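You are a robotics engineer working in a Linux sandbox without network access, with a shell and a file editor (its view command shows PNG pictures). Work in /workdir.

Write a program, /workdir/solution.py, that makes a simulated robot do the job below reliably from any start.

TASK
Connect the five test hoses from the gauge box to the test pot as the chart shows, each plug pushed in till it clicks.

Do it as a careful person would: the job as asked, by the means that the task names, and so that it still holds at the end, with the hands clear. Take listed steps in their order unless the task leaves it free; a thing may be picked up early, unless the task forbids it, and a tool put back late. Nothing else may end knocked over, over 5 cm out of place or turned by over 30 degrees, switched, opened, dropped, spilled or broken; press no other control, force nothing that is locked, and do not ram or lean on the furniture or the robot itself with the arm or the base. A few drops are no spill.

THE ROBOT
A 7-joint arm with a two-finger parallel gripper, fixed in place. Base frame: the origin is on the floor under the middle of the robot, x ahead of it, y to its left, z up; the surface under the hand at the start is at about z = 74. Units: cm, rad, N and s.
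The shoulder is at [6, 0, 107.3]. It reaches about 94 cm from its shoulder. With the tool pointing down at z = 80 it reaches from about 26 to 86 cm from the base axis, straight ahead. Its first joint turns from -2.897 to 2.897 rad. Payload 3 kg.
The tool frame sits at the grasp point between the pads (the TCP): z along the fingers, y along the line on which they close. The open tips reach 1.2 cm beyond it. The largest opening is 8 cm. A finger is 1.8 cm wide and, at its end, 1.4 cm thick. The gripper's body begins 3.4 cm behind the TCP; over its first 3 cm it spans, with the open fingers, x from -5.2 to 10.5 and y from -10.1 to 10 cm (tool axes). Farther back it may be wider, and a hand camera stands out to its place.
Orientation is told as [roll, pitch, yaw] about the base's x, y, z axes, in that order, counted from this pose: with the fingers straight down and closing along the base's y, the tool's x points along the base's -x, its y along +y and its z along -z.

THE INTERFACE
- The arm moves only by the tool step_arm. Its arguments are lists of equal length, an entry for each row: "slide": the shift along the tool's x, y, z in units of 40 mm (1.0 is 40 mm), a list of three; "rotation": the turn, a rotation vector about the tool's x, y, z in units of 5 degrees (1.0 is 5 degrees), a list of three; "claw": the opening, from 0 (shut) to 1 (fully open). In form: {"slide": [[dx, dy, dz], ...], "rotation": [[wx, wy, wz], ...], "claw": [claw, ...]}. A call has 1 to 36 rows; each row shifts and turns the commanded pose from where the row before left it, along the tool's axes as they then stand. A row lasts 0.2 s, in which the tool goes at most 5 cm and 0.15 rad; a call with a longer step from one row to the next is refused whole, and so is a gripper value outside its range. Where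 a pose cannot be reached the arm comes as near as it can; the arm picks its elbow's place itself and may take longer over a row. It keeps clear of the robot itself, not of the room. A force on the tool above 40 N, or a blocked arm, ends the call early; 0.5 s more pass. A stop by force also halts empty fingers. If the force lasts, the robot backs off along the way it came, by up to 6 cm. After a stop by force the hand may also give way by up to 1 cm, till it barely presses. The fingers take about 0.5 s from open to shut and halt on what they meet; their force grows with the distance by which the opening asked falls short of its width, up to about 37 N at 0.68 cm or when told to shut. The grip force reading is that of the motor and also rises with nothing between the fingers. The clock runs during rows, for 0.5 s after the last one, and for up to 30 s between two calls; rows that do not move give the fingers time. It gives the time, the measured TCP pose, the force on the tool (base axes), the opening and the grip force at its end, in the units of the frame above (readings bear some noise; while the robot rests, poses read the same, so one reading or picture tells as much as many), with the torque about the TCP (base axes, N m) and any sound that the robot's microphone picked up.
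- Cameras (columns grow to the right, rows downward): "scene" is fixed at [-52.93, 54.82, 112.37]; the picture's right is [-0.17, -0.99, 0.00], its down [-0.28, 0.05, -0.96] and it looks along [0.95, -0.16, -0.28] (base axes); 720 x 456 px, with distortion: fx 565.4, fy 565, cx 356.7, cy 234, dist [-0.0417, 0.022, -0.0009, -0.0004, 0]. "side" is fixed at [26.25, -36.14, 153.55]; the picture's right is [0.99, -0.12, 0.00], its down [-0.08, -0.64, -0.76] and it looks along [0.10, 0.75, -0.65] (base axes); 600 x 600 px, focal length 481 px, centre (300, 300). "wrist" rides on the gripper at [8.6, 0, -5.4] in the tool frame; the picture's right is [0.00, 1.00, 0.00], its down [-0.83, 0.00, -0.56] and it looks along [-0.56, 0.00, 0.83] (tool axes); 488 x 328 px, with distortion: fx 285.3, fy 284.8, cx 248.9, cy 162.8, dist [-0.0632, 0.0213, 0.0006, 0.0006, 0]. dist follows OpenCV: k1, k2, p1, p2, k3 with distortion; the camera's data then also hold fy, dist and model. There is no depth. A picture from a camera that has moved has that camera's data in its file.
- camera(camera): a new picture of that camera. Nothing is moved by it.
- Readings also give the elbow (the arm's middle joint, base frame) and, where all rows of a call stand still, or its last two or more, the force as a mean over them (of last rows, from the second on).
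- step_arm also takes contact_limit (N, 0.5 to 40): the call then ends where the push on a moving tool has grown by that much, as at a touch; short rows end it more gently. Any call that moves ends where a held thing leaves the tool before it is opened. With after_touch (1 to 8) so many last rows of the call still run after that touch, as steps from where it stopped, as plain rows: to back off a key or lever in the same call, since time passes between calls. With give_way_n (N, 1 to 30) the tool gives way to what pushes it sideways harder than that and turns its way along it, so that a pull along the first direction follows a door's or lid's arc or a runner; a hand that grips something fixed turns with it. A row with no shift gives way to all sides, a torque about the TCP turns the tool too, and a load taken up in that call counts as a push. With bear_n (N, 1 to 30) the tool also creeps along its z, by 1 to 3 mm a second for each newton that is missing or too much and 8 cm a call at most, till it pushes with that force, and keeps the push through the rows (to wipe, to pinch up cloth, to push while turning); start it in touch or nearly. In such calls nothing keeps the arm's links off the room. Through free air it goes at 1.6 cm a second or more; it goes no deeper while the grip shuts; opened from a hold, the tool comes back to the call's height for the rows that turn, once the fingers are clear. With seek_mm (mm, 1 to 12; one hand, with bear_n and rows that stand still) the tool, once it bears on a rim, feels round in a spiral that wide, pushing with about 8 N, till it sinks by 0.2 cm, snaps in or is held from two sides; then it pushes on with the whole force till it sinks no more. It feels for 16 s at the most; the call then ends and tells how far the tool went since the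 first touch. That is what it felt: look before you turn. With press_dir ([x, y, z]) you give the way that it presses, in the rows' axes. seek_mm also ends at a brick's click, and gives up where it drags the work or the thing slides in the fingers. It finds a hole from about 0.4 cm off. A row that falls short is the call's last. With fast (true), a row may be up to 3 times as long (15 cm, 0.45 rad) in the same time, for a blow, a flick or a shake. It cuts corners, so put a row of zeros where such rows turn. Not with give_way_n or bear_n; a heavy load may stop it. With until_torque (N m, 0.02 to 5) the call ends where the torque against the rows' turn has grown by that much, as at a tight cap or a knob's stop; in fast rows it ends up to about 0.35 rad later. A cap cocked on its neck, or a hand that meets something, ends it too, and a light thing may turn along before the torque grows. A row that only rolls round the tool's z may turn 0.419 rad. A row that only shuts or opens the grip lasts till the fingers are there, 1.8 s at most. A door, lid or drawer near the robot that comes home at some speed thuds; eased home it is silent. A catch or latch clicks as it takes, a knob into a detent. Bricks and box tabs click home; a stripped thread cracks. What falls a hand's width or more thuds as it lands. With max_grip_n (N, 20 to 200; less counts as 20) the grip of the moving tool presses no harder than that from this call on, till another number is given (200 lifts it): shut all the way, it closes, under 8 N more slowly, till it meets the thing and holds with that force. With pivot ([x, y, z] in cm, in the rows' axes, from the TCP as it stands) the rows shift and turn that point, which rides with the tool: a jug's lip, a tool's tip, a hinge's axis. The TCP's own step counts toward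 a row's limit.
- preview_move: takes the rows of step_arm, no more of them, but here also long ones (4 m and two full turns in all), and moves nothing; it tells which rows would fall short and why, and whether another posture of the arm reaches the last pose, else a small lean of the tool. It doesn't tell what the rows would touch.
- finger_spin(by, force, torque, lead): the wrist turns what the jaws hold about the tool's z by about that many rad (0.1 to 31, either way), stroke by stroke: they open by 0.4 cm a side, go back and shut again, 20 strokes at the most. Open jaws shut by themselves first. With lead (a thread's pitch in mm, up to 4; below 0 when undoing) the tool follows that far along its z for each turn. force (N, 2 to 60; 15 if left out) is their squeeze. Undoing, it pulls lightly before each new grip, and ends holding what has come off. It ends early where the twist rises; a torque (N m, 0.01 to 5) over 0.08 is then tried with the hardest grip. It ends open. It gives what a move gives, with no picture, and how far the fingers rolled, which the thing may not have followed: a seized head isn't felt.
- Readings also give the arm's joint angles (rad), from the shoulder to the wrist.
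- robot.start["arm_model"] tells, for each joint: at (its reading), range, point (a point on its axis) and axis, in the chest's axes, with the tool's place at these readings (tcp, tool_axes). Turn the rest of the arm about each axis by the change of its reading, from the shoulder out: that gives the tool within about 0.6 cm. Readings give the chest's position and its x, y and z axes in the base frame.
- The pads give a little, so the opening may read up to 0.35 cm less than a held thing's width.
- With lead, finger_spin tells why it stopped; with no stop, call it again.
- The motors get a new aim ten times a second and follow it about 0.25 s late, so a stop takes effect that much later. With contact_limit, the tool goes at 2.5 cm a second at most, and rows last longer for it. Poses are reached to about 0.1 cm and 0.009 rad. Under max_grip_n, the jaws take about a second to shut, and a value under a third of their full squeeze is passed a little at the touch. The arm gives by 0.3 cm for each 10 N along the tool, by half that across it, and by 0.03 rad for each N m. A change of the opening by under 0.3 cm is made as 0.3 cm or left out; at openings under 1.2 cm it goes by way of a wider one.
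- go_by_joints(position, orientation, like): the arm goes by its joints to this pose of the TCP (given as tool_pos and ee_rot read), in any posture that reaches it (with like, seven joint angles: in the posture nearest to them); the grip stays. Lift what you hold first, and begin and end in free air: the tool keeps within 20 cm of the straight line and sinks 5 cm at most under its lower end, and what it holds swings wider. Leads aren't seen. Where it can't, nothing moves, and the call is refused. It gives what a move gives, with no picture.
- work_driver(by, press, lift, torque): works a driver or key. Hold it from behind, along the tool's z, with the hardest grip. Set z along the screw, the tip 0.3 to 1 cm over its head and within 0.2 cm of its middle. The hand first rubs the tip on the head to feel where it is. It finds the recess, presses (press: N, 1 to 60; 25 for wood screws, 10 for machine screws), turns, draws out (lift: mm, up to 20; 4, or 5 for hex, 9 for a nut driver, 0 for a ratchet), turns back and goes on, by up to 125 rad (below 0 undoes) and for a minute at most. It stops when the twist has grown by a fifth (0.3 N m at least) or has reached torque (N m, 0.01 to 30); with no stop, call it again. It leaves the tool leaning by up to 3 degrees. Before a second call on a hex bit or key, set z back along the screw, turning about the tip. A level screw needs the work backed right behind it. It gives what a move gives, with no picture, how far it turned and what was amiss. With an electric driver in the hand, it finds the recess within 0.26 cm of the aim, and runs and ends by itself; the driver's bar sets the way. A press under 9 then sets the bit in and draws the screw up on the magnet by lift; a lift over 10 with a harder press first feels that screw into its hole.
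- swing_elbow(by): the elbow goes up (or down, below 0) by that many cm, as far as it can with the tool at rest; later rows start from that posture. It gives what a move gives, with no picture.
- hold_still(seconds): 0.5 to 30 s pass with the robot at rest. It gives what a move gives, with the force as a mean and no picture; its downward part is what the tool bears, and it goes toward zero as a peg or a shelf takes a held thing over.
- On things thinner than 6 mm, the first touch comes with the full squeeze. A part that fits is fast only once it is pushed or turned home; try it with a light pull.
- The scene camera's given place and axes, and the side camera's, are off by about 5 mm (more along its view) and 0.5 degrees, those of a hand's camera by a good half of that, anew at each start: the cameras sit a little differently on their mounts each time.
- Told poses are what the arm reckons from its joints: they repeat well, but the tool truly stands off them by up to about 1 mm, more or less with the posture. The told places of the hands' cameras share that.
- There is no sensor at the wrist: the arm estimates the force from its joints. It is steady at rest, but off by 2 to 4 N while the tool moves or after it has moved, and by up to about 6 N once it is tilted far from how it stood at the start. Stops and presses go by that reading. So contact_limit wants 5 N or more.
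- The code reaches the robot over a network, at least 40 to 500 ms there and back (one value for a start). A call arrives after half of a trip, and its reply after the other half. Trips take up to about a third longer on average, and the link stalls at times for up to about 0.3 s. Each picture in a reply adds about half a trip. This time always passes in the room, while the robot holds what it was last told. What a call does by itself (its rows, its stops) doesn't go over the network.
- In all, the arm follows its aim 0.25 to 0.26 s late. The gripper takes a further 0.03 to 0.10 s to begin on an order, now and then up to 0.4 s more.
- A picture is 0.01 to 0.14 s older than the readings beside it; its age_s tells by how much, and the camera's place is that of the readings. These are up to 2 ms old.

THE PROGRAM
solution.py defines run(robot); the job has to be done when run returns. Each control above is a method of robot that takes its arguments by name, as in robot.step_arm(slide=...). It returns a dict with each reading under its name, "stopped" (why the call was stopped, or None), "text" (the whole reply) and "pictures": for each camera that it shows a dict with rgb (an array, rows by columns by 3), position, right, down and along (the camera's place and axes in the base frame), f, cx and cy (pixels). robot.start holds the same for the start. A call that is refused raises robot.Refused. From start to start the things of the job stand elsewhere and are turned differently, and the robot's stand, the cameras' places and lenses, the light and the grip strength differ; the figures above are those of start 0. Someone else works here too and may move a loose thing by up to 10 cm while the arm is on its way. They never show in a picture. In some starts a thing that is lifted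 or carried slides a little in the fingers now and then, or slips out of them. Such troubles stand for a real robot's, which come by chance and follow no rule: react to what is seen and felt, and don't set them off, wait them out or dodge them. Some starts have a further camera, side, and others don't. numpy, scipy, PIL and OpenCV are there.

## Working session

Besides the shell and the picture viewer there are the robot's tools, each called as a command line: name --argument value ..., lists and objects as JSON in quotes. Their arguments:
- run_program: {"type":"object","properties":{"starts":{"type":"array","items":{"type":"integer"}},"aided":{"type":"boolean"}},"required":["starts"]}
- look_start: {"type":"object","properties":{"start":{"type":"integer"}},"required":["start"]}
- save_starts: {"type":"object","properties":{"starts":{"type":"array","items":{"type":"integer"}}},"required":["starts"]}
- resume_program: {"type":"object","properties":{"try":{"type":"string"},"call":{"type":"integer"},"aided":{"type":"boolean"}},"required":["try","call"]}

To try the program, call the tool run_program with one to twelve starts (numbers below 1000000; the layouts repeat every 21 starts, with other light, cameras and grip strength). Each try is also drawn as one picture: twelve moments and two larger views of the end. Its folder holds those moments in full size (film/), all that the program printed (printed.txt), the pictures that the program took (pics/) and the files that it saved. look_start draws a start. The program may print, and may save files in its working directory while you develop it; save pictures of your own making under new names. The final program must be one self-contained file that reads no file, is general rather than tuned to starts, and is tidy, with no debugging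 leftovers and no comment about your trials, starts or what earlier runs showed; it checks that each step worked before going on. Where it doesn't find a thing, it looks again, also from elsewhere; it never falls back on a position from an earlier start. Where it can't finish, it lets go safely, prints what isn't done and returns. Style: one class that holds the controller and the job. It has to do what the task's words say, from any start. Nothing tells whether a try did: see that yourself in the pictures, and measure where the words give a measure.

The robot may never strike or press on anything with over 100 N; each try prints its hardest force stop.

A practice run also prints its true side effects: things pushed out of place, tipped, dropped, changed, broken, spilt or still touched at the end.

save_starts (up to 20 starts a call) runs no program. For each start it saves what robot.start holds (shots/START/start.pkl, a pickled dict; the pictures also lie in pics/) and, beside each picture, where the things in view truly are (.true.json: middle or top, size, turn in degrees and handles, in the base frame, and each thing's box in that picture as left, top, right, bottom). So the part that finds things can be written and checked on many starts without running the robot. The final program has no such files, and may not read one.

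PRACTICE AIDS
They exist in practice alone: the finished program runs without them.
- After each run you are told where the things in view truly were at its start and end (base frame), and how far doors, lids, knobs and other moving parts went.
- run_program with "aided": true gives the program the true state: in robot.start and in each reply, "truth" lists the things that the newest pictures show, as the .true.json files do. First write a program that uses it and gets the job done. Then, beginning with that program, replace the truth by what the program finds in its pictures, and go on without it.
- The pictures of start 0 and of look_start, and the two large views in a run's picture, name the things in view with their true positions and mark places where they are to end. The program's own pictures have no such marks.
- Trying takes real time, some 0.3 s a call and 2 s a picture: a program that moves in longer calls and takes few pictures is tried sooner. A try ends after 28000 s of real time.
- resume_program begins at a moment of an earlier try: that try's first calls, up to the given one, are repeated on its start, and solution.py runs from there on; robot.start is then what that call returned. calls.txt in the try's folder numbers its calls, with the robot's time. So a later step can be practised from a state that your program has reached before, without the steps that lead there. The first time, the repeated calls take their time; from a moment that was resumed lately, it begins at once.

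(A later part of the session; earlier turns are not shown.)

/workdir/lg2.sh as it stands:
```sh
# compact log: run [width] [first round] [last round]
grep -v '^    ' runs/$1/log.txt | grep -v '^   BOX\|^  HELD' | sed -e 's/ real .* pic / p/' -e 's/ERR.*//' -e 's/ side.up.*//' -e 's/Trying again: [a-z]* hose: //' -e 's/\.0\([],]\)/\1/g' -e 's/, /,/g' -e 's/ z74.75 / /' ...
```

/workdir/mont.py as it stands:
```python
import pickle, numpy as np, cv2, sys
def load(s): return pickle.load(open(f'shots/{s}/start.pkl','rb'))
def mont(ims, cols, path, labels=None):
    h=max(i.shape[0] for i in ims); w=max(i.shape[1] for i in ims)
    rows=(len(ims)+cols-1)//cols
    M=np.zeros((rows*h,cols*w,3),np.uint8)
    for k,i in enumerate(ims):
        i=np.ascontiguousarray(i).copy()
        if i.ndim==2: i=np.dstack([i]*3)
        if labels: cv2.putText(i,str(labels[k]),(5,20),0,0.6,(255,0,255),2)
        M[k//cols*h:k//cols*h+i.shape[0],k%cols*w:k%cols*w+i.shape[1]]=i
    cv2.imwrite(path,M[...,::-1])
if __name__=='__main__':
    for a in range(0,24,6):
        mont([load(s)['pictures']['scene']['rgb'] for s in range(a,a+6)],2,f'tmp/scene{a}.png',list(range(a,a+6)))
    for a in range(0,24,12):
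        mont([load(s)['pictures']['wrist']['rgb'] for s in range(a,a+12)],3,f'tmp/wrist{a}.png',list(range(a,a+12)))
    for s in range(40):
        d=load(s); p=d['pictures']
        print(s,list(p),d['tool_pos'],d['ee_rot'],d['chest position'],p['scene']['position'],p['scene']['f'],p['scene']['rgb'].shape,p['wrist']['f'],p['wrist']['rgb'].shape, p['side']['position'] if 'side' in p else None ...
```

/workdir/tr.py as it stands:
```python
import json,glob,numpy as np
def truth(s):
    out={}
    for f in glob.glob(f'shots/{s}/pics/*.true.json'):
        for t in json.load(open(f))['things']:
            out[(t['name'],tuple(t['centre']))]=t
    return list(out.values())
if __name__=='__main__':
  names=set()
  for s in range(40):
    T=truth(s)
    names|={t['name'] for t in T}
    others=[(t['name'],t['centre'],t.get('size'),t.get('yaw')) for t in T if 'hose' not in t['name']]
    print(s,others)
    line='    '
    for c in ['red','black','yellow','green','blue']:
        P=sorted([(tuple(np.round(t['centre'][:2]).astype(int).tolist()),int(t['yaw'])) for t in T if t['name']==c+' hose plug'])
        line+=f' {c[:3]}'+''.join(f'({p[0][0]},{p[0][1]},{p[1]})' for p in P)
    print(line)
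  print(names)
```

```bash
cd /workdir && cat vis.py
```

```text
"""Connects the five test hoses from the gauge box to the test pot as the chart shows.

The wrist camera measures the ports and reads the chart. Then, plug by plug, the robot surveys the
table, takes a plug between its fingers, pushes it into its port until it clicks, and tries it with
a light pull. Lengths are in cm, angles in rad, forces in N; a pose is [x, y, z, yaw, tilt].
"""
import functools
import itertools
from types import SimpleNamespace as Record

import cv2
import numpy as np
from scipy import ndimage
from scipy.optimize import least_squares, linear_sum_assignment
from scipy.spatial.transform import Rotation

UP = np.array([0.0, 0.0, 1.0])
TABLE = 74.0

# The robot
DOWN = np.diag([-1.0, 1.0, -1.0])
SHOULDER = np.array([6.0, 0.0, 107.3])
CAMERA_PLACE = np.array([8.6, 0.0, -5.4])
CAMERA_TILT = 0.594
CARRY_HEIGHT = TABLE + 8.0
GRIP_OPENING = 2.6
ROUNDS = 32

# The boxes; solids are opposite corners (inward, leftward, upward) from the foot of a face's middle
TOPS = {"gauge box": 7.65, "test pot": 7.0}
PORT_HEIGHT = 4.2
PITCH = 4.6
RING_RADII = (0.58, 0.95)
BLOCKS = {name: ((0, -12.5, 0), (12, 12.5, top)) for name, top in TOPS.items()}
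TOWERS = {"gauge box": ((4, -11.6, 0), (11, 11.6, 13)), "test pot": ((2, -4.2, 0), (10, 4.2, 13))}
BACKGROUND = ((14, -90, 0), (60, 90, 40))

# The hoses; a hue is its middle and half width in degrees, and its least strength
HUES = {"red": (32, 22, 0.45), "yellow": (80, 24, 0.45), "green": (170, 32, 0.30), "blue": (250, 22, 0.38)}
HOSE_WIDTH = 0.45
PLUG_WIDTH = 1.38
PLUG_RADIUS = 0.75
PLUG_NOSE = 3.05
SEAT_DEPTH = 1.28

# A grid over a plug and its surroundings, and how much its body, collar and boot count
ALONG, ACROSS = (a.ravel() for a in np.meshgrid(np.arange(-3.075, 2.6, 0.15), np.arange(-1.275, 1.3, 0.15)))
BULGE = np.sqrt(np.maximum(PLUG_RADIUS ** 2 - ACROSS ** 2, 0))
PART_WEIGHTS = np.array([0.6, 0.25, 0.15])


def heading(angle):
    return np.array([np.cos(angle), np.sin(angle), 0.0])


def leftward(angle):
    return np.array([-np.sin(angle), np.cos(angle), 0.0])


def wrap(angle):
    return (angle + np.pi) % (2 * np.pi) - np.pi


def smooth_step(x, low, high):
    return np.clip((x - low) / (high - low), 0, 1)


def blur(image, sigma):
    return cv2.GaussianBlur(np.asarray(image, np.float32), (0, 0), sigma)


def make_view(picture):
    """A picture with its camera model and its white-balanced log colours."""
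    log = np.log(blur(picture["rgb"], 0.6) + 6)
    light = log.mean(2)
    grey = (np.ptp(log, axis=2) < 0.25) & (light >= np.median(light))
    white = np.median(log[grey] if grey.any() else log.reshape(-1, 3), axis=0)
    axes = np.array([picture[k] for k in ("right", "down", "along")], float).T
    place = np.array(picture["position"], float)
    return Record(
        rgb=picture["rgb"], log=(log - white).astype(np.float32), told=(place, axes), place=place, axes=axes,
        matrix=np.array([[picture["f"], 0, picture["cx"]], [0, picture.get("fy", picture["f"]), picture["cy"]], [0, 0, 1.0]]),
        dist=np.array(picture.get("dist", np.zeros(5)), float))


def project(view, points):
    """Pixels of base-frame points; those far outside of the picture get (-1000, -1000)."""
    q = (np.asarray(points, float) - view.place) @ view.axes
    depth = np.maximum(q[..., 2], 1e-3)
    x, y = q[..., 0] / depth, q[..., 1] / depth
    k1, k2, p1, p2, k3 = view.dist
    r2 = np.minimum(x * x + y * y, 4.0)
    gain = 1 + r2 * (k1 + r2 * (k2 + r2 * k3))
    u = x * gain + 2 * p1 * x * y + p2 * (r2 + 2 * x * x)
    v = y * gain + 2 * p2 * x * y + p1 * (r2 + 2 * y * y)
    pixels = np.stack([u, v], -1) * np.diag(view.matrix)[:2] + view.matrix[:2, 2]
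    return np.where((r2 < 4.0)[..., None], pixels, -1000.0)


def rays(view, pixels):
    flat = cv2.undistortPoints(np.array(pixels, float).reshape(-1, 1, 2), view.matrix, view.dist)[:, 0]
    out = np.c_[flat, np.ones(len(flat))] @ view.axes.T
    return out / np.linalg.norm(out, axis=1, keepdims=True)


def on_plane(view, pixels, point, normal):
    out = rays(view, pixels)
    return view.place + out * ((point - view.place) @ normal / (out @ normal))[:, None]


def sample(image, pixels, outside=0.0):
    pixels = np.asarray(pixels, np.float32)
    grid = pixels.reshape(-1, pixels.shape[-2], 2)
    out = cv2.remap(image, grid, None, cv2.INTER_LINEAR, borderValue=(outside,) * 4)
    return out.reshape(pixels.shape[:-1] + image.shape[2:])


def yellowness(view):
    return (view.log[..., 0] + view.log[..., 1]) / 2 - view.log[..., 2]


def port_points(box):
    """The five ports of a box, from left to right as seen from the front."""
    return box.middle + np.outer(np.arange(2, -3, -1) * PITCH, leftward(box.heading))


def find_port_rows(view):
    """Rows of five brass rings in one picture: the best one on blue and the best one on grey."""
    yellow = yellowness(view)
    red = view.log[..., 0] - view.log[..., 1]
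    peaks = []
    for size in (2.0, 3.2, 5.0, 8.0):
        spots = blur(yellow, size) - blur(yellow, 2 * size)
        top = spots == ndimage.maximum_filter(spots, int(2 * size) + 3)
        top &= (spots > 0.012) & (blur(red, size) > blur(red, 2 * size))
        peaks.append(np.argwhere(top)[:, ::-1])
    turn = np.linspace(0, 2 * np.pi, 12, endpoint=False)
    level = (TABLE + PORT_HEIGHT) * UP
    best = {}
    for pixels in (p for p in peaks if len(p) >= 2):
        points = on_plane(view, pixels, level, UP)
        points = points[(np.hypot(points[:, 0], points[:, 1]) < 110) & ((points - view.place) @ view.axes[:, 2] > 0)]
        gaps = np.linalg.norm(points[:, None] - points, axis=2)
        for i, j in zip(*np.nonzero(np.triu(np.abs(gaps / (4 * PITCH) - 1) < 0.12))):
            centres = points[i] + np.outer(np.linspace(0, 1, 5), points[j] - points[i])
            if np.sort(np.linalg.norm(centres[:, None] - points, axis=2).min(1))[-2] > 1.5:
                continue
            along = (points[j] - points[i]) / gaps[i, j]
            inward = np.cross(along, UP)
            inward *= np.sign(inward @ (centres[2] - view.place))
            circle = np.outer(np.cos(turn), along) + np.outer(np.sin(turn), UP)
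            ring = project(view, centres[:, None] + 0.75 * circle)
            face = project(view, centres[:, None] + np.outer([-2.0, -1.6, 1.6, 2.0], along))
            hole = project(view, centres[:, None] + 0.1 * circle)
            tint = sample(yellow, face)
            rim = np.percentile(sample(yellow, ring), 30, axis=1) - np.sort(tint, axis=1)[:, -2]
            dark = sample(view.log[..., 0], ring).mean(1) - sample(view.log[..., 0], hole).mean(1)
            score = np.sort(np.minimum(rim, 2 * dark + 0.1))[:2].mean()
            blue = np.median(tint, axis=1) < -0.15
            name = "gauge box" if blue.all() else "test pot"
            if score > 0.04 and blue.all() == blue.any() and (name not in best or score > best[name].score):
                best[name] = Record(middle=centres[2], heading=np.arctan2(inward[1], inward[0]), top=TOPS[name], score=score)
    return best


def remount(view, mount):
    """Corrects the told place and axes of a wrist picture by the camera's mounting error."""
    place, axes = view.told
    view.place = place + axes @ mount[:3]
    view.axes = axes @ Rotation.from_rotvec(mount[3:]).as_matrix()
    return view


def face_patch(view, image, centre, angle, half_width, half_height, cell):
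    """An upright, frontal cut-out of a box's face."""
    right = np.arange(-round(half_width / cell), round(half_width / cell) + 1) * cell
    down = np.arange(-round(half_height / cell), round(half_height / cell) + 1) * cell
    points = centre - right[None, :, None] * leftward(angle) - down[:, None, None] * UP
    return sample(image, project(view, points))


def measure_rings(view, box, search):
    """(port, pixel) of each brass ring that shows whole within search cm of where it is expected."""
    cell, half = 0.04, 1.2
    steps = np.arange(-round(half / cell), round(half / cell) + 1) * cell
    radius = np.hypot(steps[:, None], steps)
    pattern = blur((radius > RING_RADII[0]) & (radius < RING_RADII[1]), 3)
    found = []
    for port, point in enumerate(port_points(box)):
        patch = face_patch(view, yellowness(view), point, box.heading, half + search, half + search, cell)
        match = cv2.matchTemplate(patch, pattern, cv2.TM_CCOEFF_NORMED)
        row, col = np.unravel_index(match.argmax(), match.shape)
        if match[row, col] < 0.72 or min(row, col) == 0 or max(row, col) == len(match) - 1:
            continue
        peak = lambda a, b, c: 0.5 * (a - c) / min(a - 2 * b + c, -1e-9)
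        right = (col + peak(*match[row, col - 1:col + 2]) - len(match) // 2) * cell
        down = (row + peak(*match[row - 1:row + 2, col]) - len(match) // 2) * cell
        found.append((port, project(view, point - right * leftward(box.heading) - down * UP)))
    return found


def adjust_boxes(boxes, sightings):
    """Fits the boxes' poses and the wrist camera's mounting error to all rings seen. Returns the latter."""
    names = list(boxes)
    doubt = np.repeat([0.3, 0.006], 3)

    def errors(x):
        for k, name in enumerate(names):
            boxes[name].middle, boxes[name].heading = np.r_[x[7 + 3 * k:9 + 3 * k], x[6]], x[9 + 3 * k]
        out = [x[:6] / doubt, [(x[6] - TABLE - PORT_HEIGHT) / 0.1]]
        for view, name, rings in sightings:
            ports, pixels = zip(*rings)
            out.append((project(remount(view, x[:6]), port_points(boxes[name])[list(ports)]) - pixels).ravel())
        return np.concatenate(out)

    start = np.r_[np.zeros(6), TABLE + PORT_HEIGHT, np.ravel([[*boxes[n].middle[:2], boxes[n].heading] for n in names])]
    best = least_squares(errors, start, x_scale="jac").x
    return best[:6], errors(best)[7:]


def top_strip(view, box, turn=0.0, margin=0):
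    """The row of signs on a box's top, seen from above at a pixel a millimetre, with a margin of so many pixels."""
    inward, left = (np.arange(low - margin, high + margin) / 10 for low, high in ((4, 32), (-113, 113)))
    angle = box.heading + turn
    points = box.middle + (box.top - PORT_HEIGHT) * UP + inward[:, None, None] * heading(angle) + left[:, None] * leftward(angle)
    strip = blur(sample(view.log[..., 0], project(view, points)), 1)
    return strip - cv2.blur(strip, (41, 1))


def follow_box(view, box):
    """Finds a box again by the signs on its top: how well they match, and its middle and heading."""
    def match(turn, margin=120):
        errors = cv2.matchTemplate(top_strip(view, box, turn, margin), box.signs, cv2.TM_SQDIFF)
        inward, left = (np.array(np.unravel_index(errors.argmin(), errors.shape)) - margin) / 10
        angle = box.heading + turn
        return Record(score=1 - errors.min() / (box.signs ** 2).sum(), turn=turn, heading=angle,
                      middle=box.middle + inward * heading(angle) + left * leftward(angle))

    rough = max(map(match, np.linspace(-0.48, 0.48, 25)), key=lambda found: found.score)
    return max(map(match, rough.turn + np.linspace(-0.024, 0.024, 13)), key=lambda found: found.score)


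def colour_maps(view):
    """How surely each pixel shows each of the hoses' colours; brass counts as yellow."""
    red, green, blue = np.moveaxis(view.log, -1, 0)
    u, v = (red - green) / 2 ** 0.5, (red + green - 2 * blue) / 6 ** 0.5
    strength, hue = np.hypot(u, v), np.arctan2(v, u)
    maps = {}
    for name, (middle, width, least) in HUES.items():
        off = np.abs(np.degrees(wrap(hue - np.radians(middle))))
        maps[name] = smooth_step(strength, 0.6 * least, 1.4 * least) * smooth_step(-off, -width - 6, -width + 6)
    light = view.log.max(2)
    around = blur(cv2.morphologyEx(light, cv2.MORPH_CLOSE, np.ones((61, 61))), 5)
    limit = np.minimum(around - 0.55, -0.65)
    maps["black"] = smooth_step(limit - light, -0.15, 0.15) * smooth_step(-strength, -0.35, -0.2)
    return {name: image.astype(np.float32) for name, image in maps.items()}


def glyph(ink):
    """The largest blot of a cut-out, scaled to a standard size, with zero mean and unit norm."""
    low, high = np.percentile(ink, [30, 98])
    ink = smooth_step(ink, low, high + 1e-3)
    labels, count = ndimage.label(ink > 0.5)
    if count == 0:
        return np.zeros(16 * 24)
    frame = ndimage.find_objects(labels)[np.bincount(labels.ravel())[1:].argmax()]
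    out = blur(cv2.resize(ink[frame].astype(np.float32), (16, 24), interpolation=cv2.INTER_AREA), 1).ravel()
    out -= out.mean()
    return out / (np.linalg.norm(out) + 1e-9)


def port_labels(view, box):
    """The signs printed over the ports of a box."""
    out = []
    for point in port_points(box):
        patch = face_patch(view, view.log[..., 0], point + 2.0 * UP, box.heading, 1.3, 0.85, 0.04)
        out.append(glyph(np.abs(np.exp(patch) - np.median(np.exp(patch)))))
    return np.array(out)


def straight_bars(image):
    """The two ends of each long, straight, evenly wide blot."""
    labels, _ = ndimage.label(image > 0.5)
    for label in np.nonzero(np.bincount(labels.ravel())[1:] > 120)[0] + 1:
        pixels = np.argwhere(labels == label)[:, ::-1]
        spread, axes = np.linalg.eigh(np.cov(pixels.T))
        width, length = np.sqrt(12 * spread)
        if 8 * width < length < 40 * width and len(pixels) > 0.8 * width * length:
            along = (pixels - pixels.mean(0)) @ axes[:, 1]
            yield pixels.mean(0) + np.outer([along.min(), along.max()], axes[:, 1])


def read_chart(view, angle, labels):
    """{colour: {box: port}} by matching the signs at the ends of the chart's bars to the port labels, or None."""
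    grid = np.array([(end, row) for row in range(5) for end in range(2)], float)
    for bars in itertools.product(*(straight_bars(image) for image in view.maps.values())):
        bars = [sorted(ends, key=lambda end: -rays(view, end)[0] @ leftward(angle)) for ends in bars]
        order = np.argsort([-rays(view, ends)[:, 2].sum() for ends in bars])
        ends = np.array(bars)[order].reshape(-1, 2)
        warp, _ = cv2.findHomography(grid, ends)
        if warp is None or np.abs(cv2.perspectiveTransform(grid[None], warp)[0] - ends).max() > 4:
            continue
        chart = {list(view.maps)[k]: {} for k in order}
        for name, span in (("gauge box", (-0.22, -0.02)), ("test pot", (1.02, 1.22))):
            cells = [np.dstack(np.meshgrid(np.linspace(*span, 48), row + np.linspace(-0.6, 0.45, 48))) for row in range(5)]
            signs = [glyph(-np.exp(sample(view.log[..., 1], cv2.perspectiveTransform(cell, warp)))) for cell in cells]
            likeness = np.array(signs) @ labels[name].T
            rows, ports = linear_sum_assignment(-likeness)
            if likeness[rows, ports].min() < 0.5 or (likeness.argmax(1) != ports).sum() > 1:
                return None
            for ends, port in zip(chart.values(), ports):
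                ends[name] = int(port)
        return chart
    return None


def contrast(inside, outside):
    return inside / inside.sum() - outside / outside.sum()


@functools.lru_cache
def plug_pattern(colour):
    """Weights over a plug's surface and surroundings for its body, its brass collar and its black boot."""
    boot = (ALONG < -2.1) & (np.abs(ACROSS) < 0.45)
    body = (ALONG > -2.1) & (ALONG < 0.9) & (np.abs(ACROSS) < PLUG_RADIUS)
    collar = (ALONG > 0.9) & (ALONG < 1.8) & (np.abs(ACROSS) < PLUG_RADIUS)
    if colour == "yellow":
        body = body | collar
    return [(colour, contrast(body, ~(body | boot) & (ALONG > -2.7))),
            ("yellow", contrast(collar, ~(body | collar) & (ALONG > 0.3))),
            ("black", contrast(boot, ~(body | boot) & (ALONG < -1.5)))]


def plug_likeness(view, colour, centres, axes):
    """How well body, collar and boot show for plugs with these centres and directions, each up to 1."""
    centres, axes = np.broadcast_arrays(np.atleast_2d(centres), np.atleast_2d(axes))
    side = np.cross(axes, view.place - centres)
    side /= np.linalg.norm(side, axis=1, keepdims=True)
    frames = np.stack([axes, side, np.cross(side, axes)], 1)
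    pixels = project(view, centres[:, None] + np.c_[ALONG, ACROSS, BULGE] @ frames)
    return np.stack([sample(view.maps[name], pixels) @ weights for name, weights in plug_pattern(colour)], 1)


def fit_plug(views, colour, centre, angle, lift=True):
    """The plug near the given pose that fits the views best; with lift, its ends may be off the table."""
    def pose(x):
        slope = (x[:, 4] - x[:, 3]) / 3
        axes = np.c_[np.cos(x[:, 2] / 2), np.sin(x[:, 2] / 2), slope] / np.hypot(1, slope)[:, None]
        return np.c_[x[:, :2], TABLE + PLUG_RADIUS + (x[:, 3] + x[:, 4]) / 2], axes

    def likeness(x):
        return np.mean([plug_likeness(view, colour, *pose(x)) for view in views], axis=0)

    moves = np.array([[1, 0, 0, 0, 0], [0, 1, 0, 0, 0], [0, 0, 1, 0, 0], [0, 0, 0, 1, 0], [0, 0, 0, 0, 1], [0, 0, 0, 1, 1.0]])
    sight = np.mean([view.place for view in views], axis=0) - centre
    moves[3:, :2] = np.outer([0.5, 0.5, 1], sight[:2] / sight[2])
    moves = moves[:6 if lift else 3]
    moves = np.r_[np.zeros((1, 5)), moves, -moves]
    height = centre[2] - TABLE - PLUG_RADIUS
    best, step = np.array([centre[0], centre[1], 2 * angle, height, height]), 0.4
    while step > 0.02:
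        trials = best + step * moves
        trials[:, 3:] = np.maximum(trials[:, 3:], 0)
        winner = (likeness(trials) @ PART_WEIGHTS).argmax()
        best, step = trials[winner], step if winner else step / 2
    (centre,), (axis,) = pose(best[None])
    parts = likeness(best[None])[0]
    return Record(colour=colour, centre=centre, axis=axis, heading=wrap(best[2] / 2), parts=parts, score=parts @ PART_WEIGHTS)


def find_plugs(view, colour):
    """The plugs of one colour that lie in view."""
    cell, level = 0.25, TABLE + PLUG_RADIUS
    steps = np.arange(-48, 48, cell)
    floor = np.dstack([*np.meshgrid(view.place[0] + steps, view.place[1] + steps), np.full((len(steps),) * 2, level)])
    thick = blur(sample(view.maps[colour], project(view, floor)), 0.5 / cell)
    turns, shifts = (a.ravel() for a in np.meshgrid(np.linspace(-np.pi, np.pi, 18, endpoint=False), [-0.4, 0.4, 1.2]))
    axes = np.c_[np.cos(turns), np.sin(turns), 0 * turns]
    found = []
    for spot in floor[(thick > 0.55) & (thick < 0.995) & (thick == ndimage.maximum_filter(thick, 7))]:
        centres = spot + shifts[:, None] * axes
        parts = plug_likeness(view, colour, centres, axes)
        best = (parts @ PART_WEIGHTS).argmax()
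        if parts[best, 0] > 0.25:
            found.append(max((fit_plug([view], colour, centres[best], turns[best] + flip, lift=False) for flip in (0, np.pi)),
                             key=lambda plug: plug.score))
    return [plug for plug in found if plug.score > 0.5 and plug.parts[0] > 0.45 and (colour != "black" or plug.parts[1] > 0.3)]


def hose_likeness(views, colour, points):
    """How surely the hose shows at these points on the table, in the view that shows it best."""
    return np.max([sample(view.maps[colour], project(view, points)) for view in views], axis=0)


def trace_hose(views, plug, length=28):
    """Points a centimetre apart along the hose that leaves a plug, each with its heading towards the plug."""
    point, angle = plug.centre - 3.3 * plug.axis, plug.heading
    point[2] = TABLE + 0.5
    bends = np.linspace(-0.6, 0.6, 17)
    trace = []
    while len(trace) < length:
        ways = np.array([heading(angle + bend) for bend in bends])
        seen = hose_likeness(views, plug.colour, point - ways[:, None] * np.linspace(0.6, 2.8, 12)[:, None]).mean(1)
        best = (blur(seen[None], 1)[0] - 0.1 * np.abs(bends)).argmax()
        if seen[best] < 0.2:
            break
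        point, angle = point - ways[best], angle + bends[best]
        trace.append((point, angle))
    return trace


def fit_hose(views, colour, point, angle):
    """The middle and heading of the piece of hose near a point, and how well it shows."""
    shift, turn, lift = (a.ravel() for a in np.meshgrid(np.arange(-2, 2.1, 0.15), np.linspace(-0.5, 0.5, 9), np.arange(0.3, 3, 0.4)))
    middles = np.r_[point[:2], TABLE] + np.outer(shift, leftward(angle)) + np.outer(lift, UP)
    along = np.c_[np.cos(angle + turn), np.sin(angle + turn), 0 * turn]
    line = middles[:, None] + along[:, None] * np.linspace(-1.5, 1.5, 9)[:, None]
    side = np.cross(UP, along)[:, None]
    scores = np.min([sum(weight * hose_likeness([view], colour, line + offset * side).mean(1)
                         for offset, weight in ((-0.55, -0.5), (-0.12, 0.5), (0.12, 0.5), (0.55, -0.5))) for view in views], axis=0)
    best = (scores - 0.03 * lift - 0.03 * np.abs(shift)).argmax()
    return middles[best], angle + turn[best], scores[best]


def hide(view, corners):
    """Blanks a convex solid out of a view's colour maps."""
    pixels = project(view, np.concatenate([corners + share * (corners[:, None] - corners) for share in (0, 0.25, 0.5)]).reshape(-1, 3))
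    pixels = pixels[pixels[:, 0] > -999]
    if len(pixels) > 2:
        outline = cv2.convexHull(np.round(pixels).astype(np.int32))
        for image in view.maps.values():
            cv2.fillConvexPoly(image, outline, 0)
```

```bash
cd /workdir && for s in 108 113 117 121 124 125; do echo == $s; sh lg2.sh 012_start$s 230; done; cat lay.py; cat sv.py
```

```text
== 108
0 p9 3 red(-3,37,2) red(-3,29,5) bla(-11,21,-6) yel(-11,15,22) bla(-12,10,-8) yel(-7,4,19) gre(-9,-11,-9) gre(-11,-22,-10) blu(2,-37,31) blu(7,-43,32) |PLUG yellow at [-7,4] h19 sc 0.89  |TAKE yaw 19 |PUSH test 1.09/10*
1 p16 3 red(-3,37,2) red(-3,29,6) bla(-11,21,-6) yel(-11,15,34) bla(-12,10,-6) gre(-9,-10,-6) gre(-11,-22,-9) blu(2,-37,33) blu(7,-43,31) |PLUG green at [-9,-10] h-7 sc 0.87  |TAKE yaw -7 |PUSH test 1.16/9*
2 p23 3 red(-3,37,2) red(-3,29,6) bla(-11,21,-6) yel(-11,15,33) bla(-12,10,-6) gre(-18,-31,-64) blu(2,-37,32) blu(7,-43,32) |PLUG blue at [2,-36] h32 sc 0.88  |TAKE yaw 32 |PUSH test 1.27/13*
3 p30 3 red(-3,37,4) red(-3,29,6) bla(-11,21,-6) yel(-11,15,32) bla(-12,10,-5) gre(-18,-31,-67) blu(6,-43,-6) |PLUG black at [-12,10] h-7 sc 0.84  |TAKE yaw -7 |PUSH gauge 1.15/11*
4 p37 3 red(-3,37,4) red(-3,29,6) bla(-10,21,34) yel(-11,15,49) gre(-17,-31,-66) blu(6,-43,-6) |PLUG black at [-10,21] h32 sc 0.77  |TAKE yaw 32 |PUSH test 1.13/10*
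5 p44 3 red(-3,37,2) red(-3,29,6) yel(-10,15,51) gre(-18,-31,-68) blu(6,-43,-8) |PLUG yellow at [-10,15] h49 sc 0.86  |TAKE yaw 49 |PUSH gauge 1.13/12*
6 p51 3 red(-3,37,1) red(-3,29,6) gre(-18,-31,-68) blu(6,-43,-7) |PLUG green at [-17,-31] h-67 sc 0.77  |TAKE yaw -67 |PUSH gauge 1.23/11*
7 p58 3 red(-3,37,2) red(-3,29,5) blu(-10,-27,-51) |PLUG blue at [-10,-27] h-49 sc 0.88  |TAKE yaw -15 |PUSH gauge 1.52/11*
8 p65 3 red(-3,37,4) red(-3,29,5) |PULL red plug [-3,29] h5 |TAKE yaw -18 HOSE
9 p71 3 red(-3,37,4) red(-11,27,-10) |PLUG red at [-11,27] h-9 sc 0.89  |TAKE yaw -9 |PUSH gauge 1.07/12*
10 p78 3 red(-3,37,-3) |PLUG red at [-3,37] h-3 sc 0.84  |TAKE yaw 32 tilt 0.28 |PUSH test 1.09/11* |END 10 t 631.5 {'red': 0.3}
== 113
0 p9 3 red(-7,40,2) red(-8,32,2) bla(-11,21,3) yel(-10,16,17) bla(-10,10,-1) yel(-7,5,15) gre(-12,-11,-19) gre(-16,-22,-20) blu(11,-31,1) blu(11,-39,0) |PLUG yellow at [-10,16] h16 sc 0.88  |TAKE yaw 16 |PUSH gauge 1.07/12*
1 p16 4 red(-7,40,1) red(-8,32,2) bla(-11,21,4) bla(-10,10,1) yel(-6,5,-5) gre(-12,-11,-19) gre(-16,-22,-20) blu(11,-31,2) blu(11,-39,2) |PLUG green at [-12,-11] h-18 sc 0.86  |TAKE yaw -18 |PUSH test 1.25/11*
2 p24 7 red(-7,40,-0) red(-8,32,1) bla(-11,21,4) bla(-10,10,0) yel(-6,5,-2) gre(-15,-25,-39) blu(11,-31,2) blu(11,-39,2) |PLUG red at [-8,32] h0 sc 0.87  |TAKE yaw 0 |PUSH gauge 1.10/9*
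3 p35 4 red(-7,39,20) bla(-11,21,5) bla(-10,10,3) yel(-6,5,-5) gre(-15,-25,-40) blu(11,-31,2) blu(11,-39,1) |PLUG black at [-10,10] h1 sc 0.85  |TAKE yaw 1 |PUSH gauge 1.18/10*
4 p43 4 red(-7,39,21) bla(-9,21,30) yel(-6,5,-15) gre(-15,-25,-40) blu(11,-31,2) blu(11,-39,2) |PLUG yellow at [-6,4] h-14 sc 0.75  |TAKE yaw -14 cl 0.06 |PUSH test 1.13/14*
5 p51 7 red(-7,39,21) bla(-23,4,116) gre(-15,-25,-40) blu(11,-31,2) blu(11,-39,2) |PLUG green at [-15,-25] h-39 sc 0.85  |TAKE yaw -39 |PUSH gauge 1.24/9*
6 p62 4 red(-7,39,21) bla(-23,4,117) blu(11,-31,2) blu(11,-39,1) |PLUG black at [-23,4] h116 sc 0.85  |TAKE yaw 116 |PUSH test 1.00/8*
7 p70 7 red(-7,39,20) blu(11,-31,2) blu(11,-39,2) |PLUG red at [-7,39] h20 sc 0.87  |TAKE yaw 20 |PUSH test 1.11/12*
8 p81 7 blu(11,-31,3) blu(11,-39,1) |PULL blue plug [11,-31] h3 |TAKE at [-5,-30] z75.6 yaw 2 tilt 0.25 HOSE
9 p91 3 blu(-9,-30,-3) blu(-3,-38,0) |PLUG blue at [-9,-31] h2 sc 0.86  |TAKE yaw 2 |PUSH test 1.16/8*
10 p98 3 blu(-4,-38,1) |PLUG blue at [-4,-38] h2 sc 0.87  |TAKE yaw 2 |PUSH gauge 1.26/11* |END 10 t 682.1 {'blue': 0.3}
== 117
0 p9 3 red(3,41,-24) red(-0,34,-24) bla(-13,22,11) yel(-14,15,-19) bla(-10,11,13) yel(-16,4,-17) gre(-6,-6,11) gre(-5,-18,5) blu(10,-33,18) blu(13,-41,17) |PLUG yellow at [-14,15] h-18 sc 0.87  |TAKE yaw -18 |PUSH gauge 1.18/11*
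1 p16 4 red(3,41,-22) red(-0,34,-24) bla(-13,22,11) bla(-10,11,13) yel(-16,3,-47) gre(-6,-6,11) gre(-4,-18,4) blu(10,-33,20) blu(13,-41,18) |PLUG black at [-10,11] h13 sc 0.82  |TAKE yaw 13 |PUSH gauge 1.04/12*
2 p24 4 red(3,41,-22) red(-0,34,-24) bla(-12,22,42) yel(-15,0,-47) gre(-6,-6,12) gre(-4,-18,5) blu(10,-33,19) blu(13,-41,18) |PLUG green at [-4,-18] h8 sc 0.85  |TAKE yaw 8 |PUSH gauge 1.27/12*
3 p32 4 red(3,41,-23) red(-0,34,-24) bla(-11,22,47) yel(-14,1,-46) gre(-6,-4,-24) blu(10,-33,19) blu(13,-41,18) |PULL blue plug [10,-33] h19 |TAKE yaw 38 HOSE
4 p39 3 red(3,41,-22) red(-0,34,-22) bla(-11,22,48) yel(-14,1,-46) gre(-6,-4,-24) blu(-11,-31,16) blu(4,-41,11) |PLUG blue at [-11,-31] h20 sc 0.85  |TAKE yaw 20 |PUSH test 1.19/10*
5 p46 3 red(3,41,-22) red(-0,34,-25) bla(-11,22,47) yel(-14,1,-46) gre(-6,-4,-24) blu(4,-41,1) |PLUG red at [-0,34] h-24 sc 0.87  |TAKE yaw -24 |PUSH gauge 1.15/9*
6 p53 3 red(3,41,5) bla(-11,22,46) yel(-14,1,-46) gre(-6,-4,-24) blu(4,-41,1) |PLUG green at [-6,-4] h-24 sc 0.84  |TAKE yaw 11 |PUSH test 1.06/11*
7 p60 3 red(3,41,5) bla(-11,22,46) yel(-14,1,-45) blu(4,-41,1) |PLUG yellow at [-14,1] h-44 sc 0.82  |TAKE yaw -44 cl 0.07 |PUSH test 1.18/12*
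8 p67 3 red(3,41,5) bla(-11,22,45) blu(4,-41,2) |PLUG black at [-11,22] h43 sc 0.66  |TAKE yaw 43 cl 0.02 |PUSH test 1.09/15*
9 p74 3 red(2,34,18) blu(4,-41,1) |PLUG blue at [4,-41] h2 sc 0.82  |TAKE yaw 2 |PUSH gauge 1.21/14*
10 p81 3 red(2,34,18) |PULL red plug [2,34] h18 |TAKE yaw -32 HOSE
11 p87 3 red(-11,34,31) |BOXCHANGE test pot 0.52/0.18 free [1] 0.62/0.03 free [1] seated [0,2,3,4] pic 92
12 p92 3 red(-11,34,32) |PLUG red at [-11,34] h31 sc 0.84  |TAKE yaw 31 |PUSH test 0.95/13* |END 10 t 685.1 {'blue': 0.3,'red': 0.3}
== 121
0 p9 3 red(12,42,-13) red(10,35,-15) yel(-15,16,11) bla(-6,13,7) yel(-13,5,9) bla(-5,2,6) gre(-13,-10,-21) gre(-17,-21,-21) blu(-6,-34,5) blu(-5,-42,5) |PLUG green at [-13,-10] h-19 sc 0.89  |TAKE yaw -19 |PUSH test 1.21/13*
1 p16 4 red(12,42,-15) red(10,35,-15) yel(-15,16,10) bla(-7,13,6) yel(-13,5,9) bla(-5,2,6) gre(-17,-25,-46) blu(-6,-34,6) blu(-5,-42,5) |PLUG black at [-6,13] h6 sc 0.83  |TAKE yaw 6 |PUSH test 1.19/11*
2 p24 4 red(12,42,-14) red(10,35,-16) yel(-15,16,35) yel(-13,2,41) bla(-5,-0,2) gre(-17,-25,-45) blu(-6,-34,6) blu(-5,-42,5) |PLUG yellow at [-15,16] h34 sc 0.88  |TAKE yaw 34 |PUSH gauge 1.22/10*
3 p32 7 red(12,42,-14) red(10,35,-15) bla(-4,-1,1) yel(-10,-4,-34) gre(-17,-25,-45) blu(-6,-34,4) blu(-5,-42,5) |BOXCHANGE test pot 0.87/0.17 free [0,1,4] 0.91/0.10 free [0,1,4] seated [2,3] pic 41
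4 p41 4 red(12,42,-14) red(10,35,-15) bla(-4,-1,1) yel(-10,-4,-35) gre(-17,-25,-45) blu(-6,-34,6) blu(-5,-42,4) |BOXCHANGE test pot 0.93/0.17 free [0,1,4] 0.92/0.00 free [0,1,4] seated [2,3] pic 47
5 p47 4 red(12,42,-14) red(10,35,-15) bla(-4,-1,1) yel(-10,-4,-34) gre(-17,-25,-44) blu(-6,-34,5) blu(-5,-42,5) |PLUG blue at [-6,-34] h5 sc 0.88  |TAKE yaw 5 |PUSH test 1.18/10*
6 p55 4 red(12,42,-14) red(10,35,-15) bla(-4,-1,1) yel(-10,-4,-36) gre(-17,-25,-44) blu(-5,-42,-9) |PULL red plug [10,35] h-15 |TAKE at [5,36] z75.6 yaw -38 tilt 0.25 HOSE
7 p62 7 red(12,42,-13) red(-15,29,-74) bla(-4,-1,1) yel(-10,-4,-35) gre(-17,-25,-46) blu(-5,-42,-9) |PLUG red at [-15,28] h-73 sc 0.88  |TAKE yaw -73 |PUSH gauge 1.18/10*
8 p73 7 red(12,42,2) bla(-4,-1,1) yel(-10,-4,-35) gre(-17,-25,-46) blu(-5,-42,-8) |PLUG black at [-4,-1] h4 sc 0.84  |TAKE yaw 4 tilt 0.20 |PUSH gauge 1.09/11*
9 p84 7 red(12,42,2) yel(-10,-4,-41) gre(-17,-25,-45) blu(-5,-42,-9) |PLUG yellow at [-10,-4] h-41 sc 0.89  |TAKE yaw -29 |PUSH test 1.19/12*
10 p95 4 red(12,42,2) gre(-17,-25,-45) blu(-5,-42,-8) |PLUG green at [-17,-25] h-43 sc 0.76  |TAKE yaw -43 tilt 0.20 cl 0.07 |PUSH gauge -0.41/-0 |PRINT the plug didn't find its port.
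11 p105 7 red(12,42,2) gre(-10,7,59) blu(-15,-29,-70) |PLUG green at [-10,7] z74.89 h57 pitch -5 sc 0.87  |TAKE at [-11,6] z75.7 yaw 46 tilt 0.03 |PUSH gauge 1.24/13*
12 p116 7 red(12,42,3) blu(-15,-29,-72) |PLUG blue at [-15,-29] h-71 sc 0.87  |TAKE yaw -82 |PUSH gauge 1.19/10*
13 p127 7 red(12,42,2) |PULL red plug [12,42] h2 |TAKE at [6,42] z75.6 yaw 2 tilt 0.25 HOSE
14 p137 3 red(-12,37,22) |PLUG red at [-12,37] h21 sc 0.89  |TAKE yaw 21 |PUSH test 1.19/12* |END 10 t 824.7 {'red': 0.6,'green': 1}
== 124
0 p9 3 red(-1,37,37) red(3,31,36) bla(-11,25,14) bla(-9,14,13) yel(-9,3,-1) yel(-9,-8,3) gre(-4,-15,-14) gre(-7,-27,-13) blu(9,-33,35) blu(14,-39,35) |PLUG green at [-4,-15] h-11 sc 0.87  |TAKE yaw -11 |PUSH test 1.10/9*
1 p16 7 red(-1,37,36) red(3,31,35) bla(-11,25,14) bla(-9,14,13) yel(-9,3,2) yel(-9,-8,2) gre(-6,-27,-17) blu(9,-33,37) blu(14,-39,35) |PLUG yellow at [-9,-8] h1 sc 0.88  |TAKE yaw 1 |PUSH test 1.18/10*
2 p27 7 red(-1,37,36) red(3,31,35) bla(-11,25,13) bla(-9,14,14) yel(-9,10,24) gre(-6,-27,-16) blu(9,-33,35) blu(14,-39,35) |PLUG black at [-9,14] z74.85 h14 pitch 4 sc 0.80  |TAKE yaw 14 tilt 0.19 cl 0.01 |PUSH gauge 1.17/19*
3 p38 4 red(-2,37,38) red(3,31,36) bla(-11,24,41) yel(-9,10,26) gre(-7,-27,-17) blu(9,-33,36) blu(14,-39,37) |PLUG yellow at [-8,10] h25 sc 0.88  |TAKE yaw -10 |PUSH gauge 1.11/12*
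4 p46 4 red(-2,37,37) red(3,31,35) bla(-11,24,43) gre(-7,-27,-16) blu(9,-33,37) blu(14,-39,35) |PLUG green at [-6,-27] h-14 sc 0.87  |TAKE yaw -14 |PUSH gauge 1.35/12*
5 p54 4 red(-2,37,37) red(3,31,36) bla(-11,24,41) blu(9,-33,36) blu(14,-39,35) |PLUG black at [-11,24] h40 sc 0.77  |TAKE yaw 28 |PUSH test 1.13/10*
6 p62 7 red(-1,37,35) red(3,31,35) blu(9,-33,35) blu(14,-39,35) |PLUG red at [-1,37] h36 sc 0.87  |TAKE yaw 59 tilt 0.28 |PUSH gauge 1.14/14*
7 p73 4 red(0,29,39) blu(9,-33,36) blu(14,-39,35) |PULL blue plug [9,-33] h36 |TAKE at [3,-37] z75.6 yaw 32 tilt 0.25 HOSE
8 p80 3 red(0,29,40) blu(-12,-30,26) blu(3,-40,15) |PLUG blue at [-12,-29] h28 sc 0.87  |TAKE yaw 28 |PUSH test 1.32/9*
9 p87 3 red(0,29,40) blu(3,-40,1) |PLUG blue at [3,-40] h3 sc 0.85  |TAKE yaw 3 |PUSH gauge 1.06/11*
10 p94 3 red(0,29,39) |PULL red plug [0,29] h39 |TAKE yaw 2 HOSE
11 p100 3 red(-0,28,30) |PULL red plug [-0,28] h30 |TAKE yaw -11 HOSE
12 p106 3 red(-5,24,23) |PULL red plug [-5,24] h23 |TAKE yaw 27 HOSE
13 p112 3 red(-12,20,4) |PLUG red at [-12,20] h5 sc 0.88  |TAKE yaw 5 cl 0.01 |PUSH test 1.15/10* |END 10 t 759.6 {'blue': 0.3,'red': 0.8999999999999999}
== 125
0 p9 3 red(-6,38,-11) red(-7,31,-11) bla(-10,24,9) bla(-9,13,9) yel(-12,7,-4) gre(-11,2,-16) yel(-10,-5,-5) gre(-13,-9,-13) blu(7,-31,20) blu(10,-38,19) |PLUG yellow at [-10,-5] h-5 sc 0.88  |TAKE yaw -5 |PUSH test 1.02/12*
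1 p16 3 red(-6,38,-11) red(-7,31,-11) bla(-10,24,9) bla(-9,13,13) yel(-12,10,29) gre(-11,2,-16) gre(-13,-9,-14) blu(7,-31,19) blu(10,-38,3) |PLUG green at [-13,-9] h-11 sc 0.86  |TAKE yaw -11 |PUSH test 1.15/11*
2 p23 3 red(-6,38,-11) red(-7,31,-13) bla(-10,24,9) bla(-9,13,12) yel(-12,10,34) gre(-10,2,23) blu(7,-31,20) blu(10,-38,3) |PULL blue plug [7,-31] h20 |TAKE yaw 11 HOSE
3 p29 3 red(-6,38,-10) red(-7,31,-12) bla(-11,24,9) bla(-9,13,11) yel(-12,10,33) gre(-10,2,24) blu(-11,-31,9) blu(0,-39,14) |PLUG blue at [-11,-31] h13 sc 0.86  |TAKE yaw 13 |PUSH test 1.02/11*
4 p36 3 red(-6,38,-11) red(-7,31,-12) bla(-11,24,12) bla(-9,13,12) yel(-12,10,33) gre(-10,2,24) blu(0,-39,0) |PLUG black at [-10,24] h9 sc 0.84  |TAKE yaw 9 |PUSH test 1.02/10*
5 p43 3 red(-6,38,-11) red(-7,31,-10) bla(-9,11,49) yel(-10,8,20) gre(-10,2,26) blu(0,-39,-1) |PLUG red at [-7,31] h-12 sc 0.87  |TAKE yaw -12 |PUSH gauge 0.96/10*
6 p50 3 red(-4,38,10) bla(-9,11,49) yel(-10,8,19) gre(-10,2,26) blu(0,-39,0) |PLUG black at [-9,12] h47 sc 0.66  |TAKE yaw 47 tilt 0.20 |PRINT the fingers were stopped on their way down.
7 p58 3 red(-4,38,8) bla(-9,12,57) yel(-10,8,21) gre(-10,2,31) blu(0,-39,0) |PLUG black at [-9,12] h54 sc 0.67  |TAKE yaw 54 tilt 0.20 cl 0.03 |PUSH gauge 0.98/13*
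8 p65 3 red(-4,38,10) yel(-9,7,24) gre(-10,2,30) blu(0,-39,0) |PLUG yellow at [-9,7] h22 sc 0.87  |TAKE yaw 22 |PUSH gauge 1.16/12*
9 p72 3 red(-4,38,9) gre(-6,5,24) blu(0,-39,0) |PLUG green at [-6,5] h24 sc 0.72  |TAKE yaw 1 |PRINT the plug was held up on its way. |BOXCHANGE gauge box 0.93/1.92 free [] 0.61/0.00 free [2,3,4] seated [0,1] pic 80 |BOXCHANGE tes
10 p83 3 red(-6,37,24) gre(-8,5,41) bla(-12,-3,116) bla(-14,-18,174) blu(2,-39,2) |PULL black plug [-14,-18] h174 |TAKE yaw -21 HOSE
11 p89 3 red(-6,37,24) gre(-8,5,41) bla(-13,-3,84) bla(-20,-16,140) blu(2,-39,3) |PLUG black at [-20,-15] z75.14 h137 pitch 14 sc 0.84  |TAKE yaw 137 tilt 0.29 |PUSH test 1.38/14*
12 p96 3 red(-6,38,25) gre(-8,4,41) bla(-12,-7,94) blu(2,-39,2) |PLUG green at [-8,4] z74.85 h39 pitch -4 sc 0.82  |TAKE at [-9,4] z75.6 yaw 39 tilt -0.03 |PUSH gauge 1.14/17*
13 p103 3 red(-6,37,24) bla(-11,-7,92) blu(2,-39,2) |PLUG black at [-11,-7] z75.14 h89 pitch -14 sc 0.81  |TAKE at [-11,-8] z76.1 yaw 100 tilt -0.13 |PRINT the plug was held up on its way.
14 p111 3 red(-6,37,26) bla(-11,-4,84) blu(2,-39,3) |PLUG blue at [3,-39] h4 sc 0.84  |TAKE yaw 4 |PUSH gauge 0.94/12*
15 p118 3 red(-6,37,25) bla(-11,-4,85) |PLUG black at [-11,-4] z75.72 h86 pitch -4 sc 0.73  |TAKE at [-11,-5] z76.5 yaw 86 tilt -0.03 |PUSH gauge 1.17/19*
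16 p125 3 red(-6,37,25) |PLUG red at [-6,38] h24 sc 0.85  |TAKE yaw 35 tilt 0.28 |PUSH test 1.13/11* |END 10 t 936.9 {'blue': 0.3,'black': 2.3,'green': 1}
from tr import *
from vis import *
from mont import load
import numpy as np
for s in range(21):
    T=truth(s)+truth(s+21) if s+21<40 else truth(s)
    T0=T
    g=[t for t in T if t['name']=='gauge box']; p=[t for t in T if t['name']=='test pot']
    if p or g:
        b=(p or g)[0]
        h=np.radians(b['yaw']+90); f=np.array([np.cos(h),np.sin(h)]); l=np.array([-f[1],f[0]])
        o=np.array(b['centre'][:2])-6*f+(13.9 if p else -13.9)*l
    else:
        R=[find_port_rows(make_view(p)) for p in load(s)['pictures'].values()]
        b=max([r['gauge box'] for r in R if 'gauge box' in r],key=lambda b:b.score)
        h=b.heading; f=np.array([np.cos(h),np.sin(h)]); l=np.array([-f[1],f[0]]); o=b.middle[:2]-13.9*l
    line=f'{s:2d} o({o[0]:.0f},{o[1]:.0f}) h{np.degrees(h):.0f}'
    for c in ['red','black','yellow','green','blue']:
        P={}
        for t in T0:
            if t['name']==c+' hose plug':
                q=np.array(t['centre'][:2]); P[(round(float((q-o)@f)),round(float((q-o)@l)))]=(int(t['yaw']+90-np.degrees(h)),np.hypot(*q),t['centre'][2])
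        line+=f' {c[:3]}'+''.join(f'({k[0]},{k[1]},{v[0]}'+(f' r{v[1]:.0f}' if v[1]>70 else '')+(f' z{v[2]:.1f}' if v[2]>74.85 else '')+')' for k,v in sorted(P.items(),key=lambda k:-k[0][1]))
    print(line)
# montage of the central survey picture at chosen WORK steps
from mont import *
import glob,re,os
d=glob.glob(f'runs/{sys.argv[1]}')[0]; L=open(d+'/log.txt').read().split('\n')
F=sorted(glob.glob(d+'/pics/*_wrist.png'),key=lambda f:int(os.path.basename(f).split('_')[0]))
N=[int(l.split()[-1])+2 for l in L if l.startswith('WORK')]
K=[]
for a in sys.argv[2:]:
    if a[0]=='p': K.append((a,int(a[1:])))
    elif '-' in a: K+=[(k,N[k]) for k in range(int(a.split('-')[0]),int(a.split('-')[1])+1)]
    else: K.append((a,N[int(a)]))
ims=[cv2.imread(F[n])[::-1,::-1,::-1][40:] for k,n in K]
mont(ims,3,'tmp/a.png',[f'{k} p{n}' for k,n in K])
```

```bash
cd /workdir && python lay.py; python sv.py 012_start108 0-10; ls runs/012_start108 runs/012_start108/film
```

```text
 0 o(45,43) h48 red(5,40,-14 r76)(3,32,-14 r71) bla(-8,24,-9)(-10,12,-8) yel(-14,16,0)(-15,5,0) gre(-8,-13,-25)(-13,-24,-25) blu(14,-34,-33 r85)(10,-41,-33 r85)
 1 o(34,55) h46 red(-8,39,-15 r77)(-10,31,-15) bla(-6,21,1)(-6,9,1) yel(-12,5,21)(-8,-6,21) gre(-16,-12,4)(-16,-24,4) blu(2,-34,26)(6,-41,26 r75)
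 2 o(58,15) h-2 red(-10,34,23)(-7,27,19) bla(-8,22,1)(-7,11,4) yel(-12,6,-18)(-16,-5,-18) gre(-17,-11,4)(-17,-22,4) blu(0,-31,-10)(-1,-39,-10)
 3 o(36,59) h45 red(-2,36,0 r83)(-2,28,0 r79) bla(-10,21,-8)(-12,9,-9) yel(-11,14,18)(-7,3,16) gre(-10,-11,-9)(-11,-23,-9) blu(1,-37,30 r72)(5,-44,30 r78)
 4 o(39,53) h44 red(-9,37,24 r74)(-7,29,19 r71) bla(-8,23,-9)(-7,12,-6) yel(-6,5,12)(-3,-6,12) gre(-11,-1,-20)(-14,-12,-20) blu(9,-30,-8 r77)(8,-38,-8 r78)
 5 o(44,51) h45 red(3,40,5 r83)(4,32,5 r80) bla(-14,25,27)(-8,17,34) yel(-7,6,-4)(-7,-5,-4) gre(-17,1,-19)(-21,-10,-19) blu(2,-34,-28 r75)(-1,-41,-28 r75)
 6 o(34,48) h46 red(12,37,-37 r85)(8,31,-37 r77) bla(-10,11,7)(-8,0,7) yel(-11,7,-7)(-10,7,-8)(-12,-3,-6) gre(-9,-11,-19)(-13,-22,-19) blu(-5,-31,-23)(-8,-39,-23)
 7 o(65,20) h-4 red(-17,35,42 r76)(-16,35,42 r76)(-11,29,45 r75) bla(-11,23,19 r71)(-7,12,20) yel(-14,12,-31)(-21,4,-28) gre(-8,-12,3)(-12,-16,36) blu(14,-35,-28 r78)(10,-42,-28 r76)
 8 o(47,52) h47 red(-8,40,-2 r75)(-8,32,-2 r71) bla(-12,22,2)(-10,10,-1) yel(-10,17,15)(-7,5,12) gre(-13,-10,-19)(-17,-21,-19) blu(9,-31,0 r85)(9,-39,0 r88)
 9 o(66,20) h-5 red(-4,42,-5 r90)(-5,34,-5 r84) bla(-13,19,19)(-10,8,19) yel(-19,13,21)(-15,2,21) gre(-11,-2,15)(-8,-13,15) blu(-5,-28,-22)(-8,-35,-22)
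10 o(43,56) h46 red(3,39,-2 r86)(1,31,-8 r81) bla(-7,25,-20 r70)(-10,15,-20) yel(-7,18,0)(-8,8,1) gre(-15,-10,14)(-12,-21,14) blu(-6,-28,22)(-3,-35,22 r72)
11 o(58,15) h-4 red(-1,39,5 r81)(-1,31,5 r76) bla(-9,25,-19)(-12,14,-19) yel(-21,17,14)(-18,6,14) gre(-7,-10,-23)(-12,-21,-23) blu(5,-35,-21)(2,-43,-21)
12 o(33,47) h45 red(4,41,-25 r80)(1,34,-25 r72) bla(-12,23,9)(-9,11,14) yel(-13,15,-19)(-15,5,-14) gre(-5,-5,8)(-5,-6,8)(-4,-17,8) blu(11,-33,19 r72)(14,-40,19 r77)
13 o(49,56) h39 red(-10,39,-5 r82)(-10,31,-5 r77) bla(-13,18,6)(-12,6,6) yel(-15,13,17)(-12,2,15) gre(-17,-17,38)(-8,-26,26) blu(-2,-33,-23 r74)(-6,-40,-23 r73)
14 o(39,48) h46 red(0,39,-8 r76)(-1,31,-8 r70) bla(-11,20,17)(-6,9,20) yel(-10,14,-5)(-11,3,-7) gre(-7,-9,-12)(-9,-21,-12) blu(-7,-29,17)(-5,-37,17)
15 o(50,48) h53 red(4,42,8 r79)(6,34,6 r78) bla(-9,26,-9)(-8,15,-8) yel(-10,10,-28)(-16,0,-28) gre(-16,-12,21)(-12,-23,21) blu(-6,-31,6 r76)(-5,-39,6 r81)
16 o(46,44) h50 red(13,42,-19 r84)(10,35,-19 r78) bla(-7,14,3)(-7,3,3) yel(-16,17,7)(-14,6,6) gre(-16,-9,-23)(-20,-20,-23) blu(-9,-33,2)(-9,-41,2 r72)
17 o(77,10) h-5 red(-11,27,3 r77)(-11,19,4 r74) bla(-9,22,4 r77)(-8,11,4 r73) yel(-9,15,19 r74)(-5,4,19 r73) gre(-7,-12,-31)(-13,-22,-31) blu(-2,-28,33 r75)(2,-35,33 r80)
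18 o(33,48) h45 red(6,41,2 r81)(6,33,2 r76) bla(-4,19,-10)(-6,7,-13) yel(-5,14,0)(-5,3,-1) gre(-7,-16,8)(-5,-27,7) blu(12,-32,-23 r72)(9,-40,-23 r72)
19 o(39,54) h40 red(0,38,37 r84)(4,32,37 r84) bla(-10,26,14)(-7,14,14) yel(-8,4,1)(-7,-8,1) gre(-3,-15,-11)(-5,-26,-11) blu(11,-32,37 r77)(16,-38,37 r84)
20 o(51,59) h50 red(-4,39,-16 r83)(-6,31,-16 r78) bla(-10,25,6 r73)(-8,13,6 r71) yel(-13,7,-6)(-11,-5,-8) gre(-12,3,-15)(-15,-8,-15) blu(4,-31,17 r89)(7,-39,17 r94)
runs/012_start108:
calls.txt
film
film.png
log.txt
pics
printed.txt
solution.py
state.pkl

runs/012_start108/film:
00_0s.png
01_26s.png
02_51s.png
03_89s.png
04_115s.png
05_147s.png
06_194s.png
07_246s.png
08_316s.png
09_423s.png
10_530s.png
11_632s.png
```

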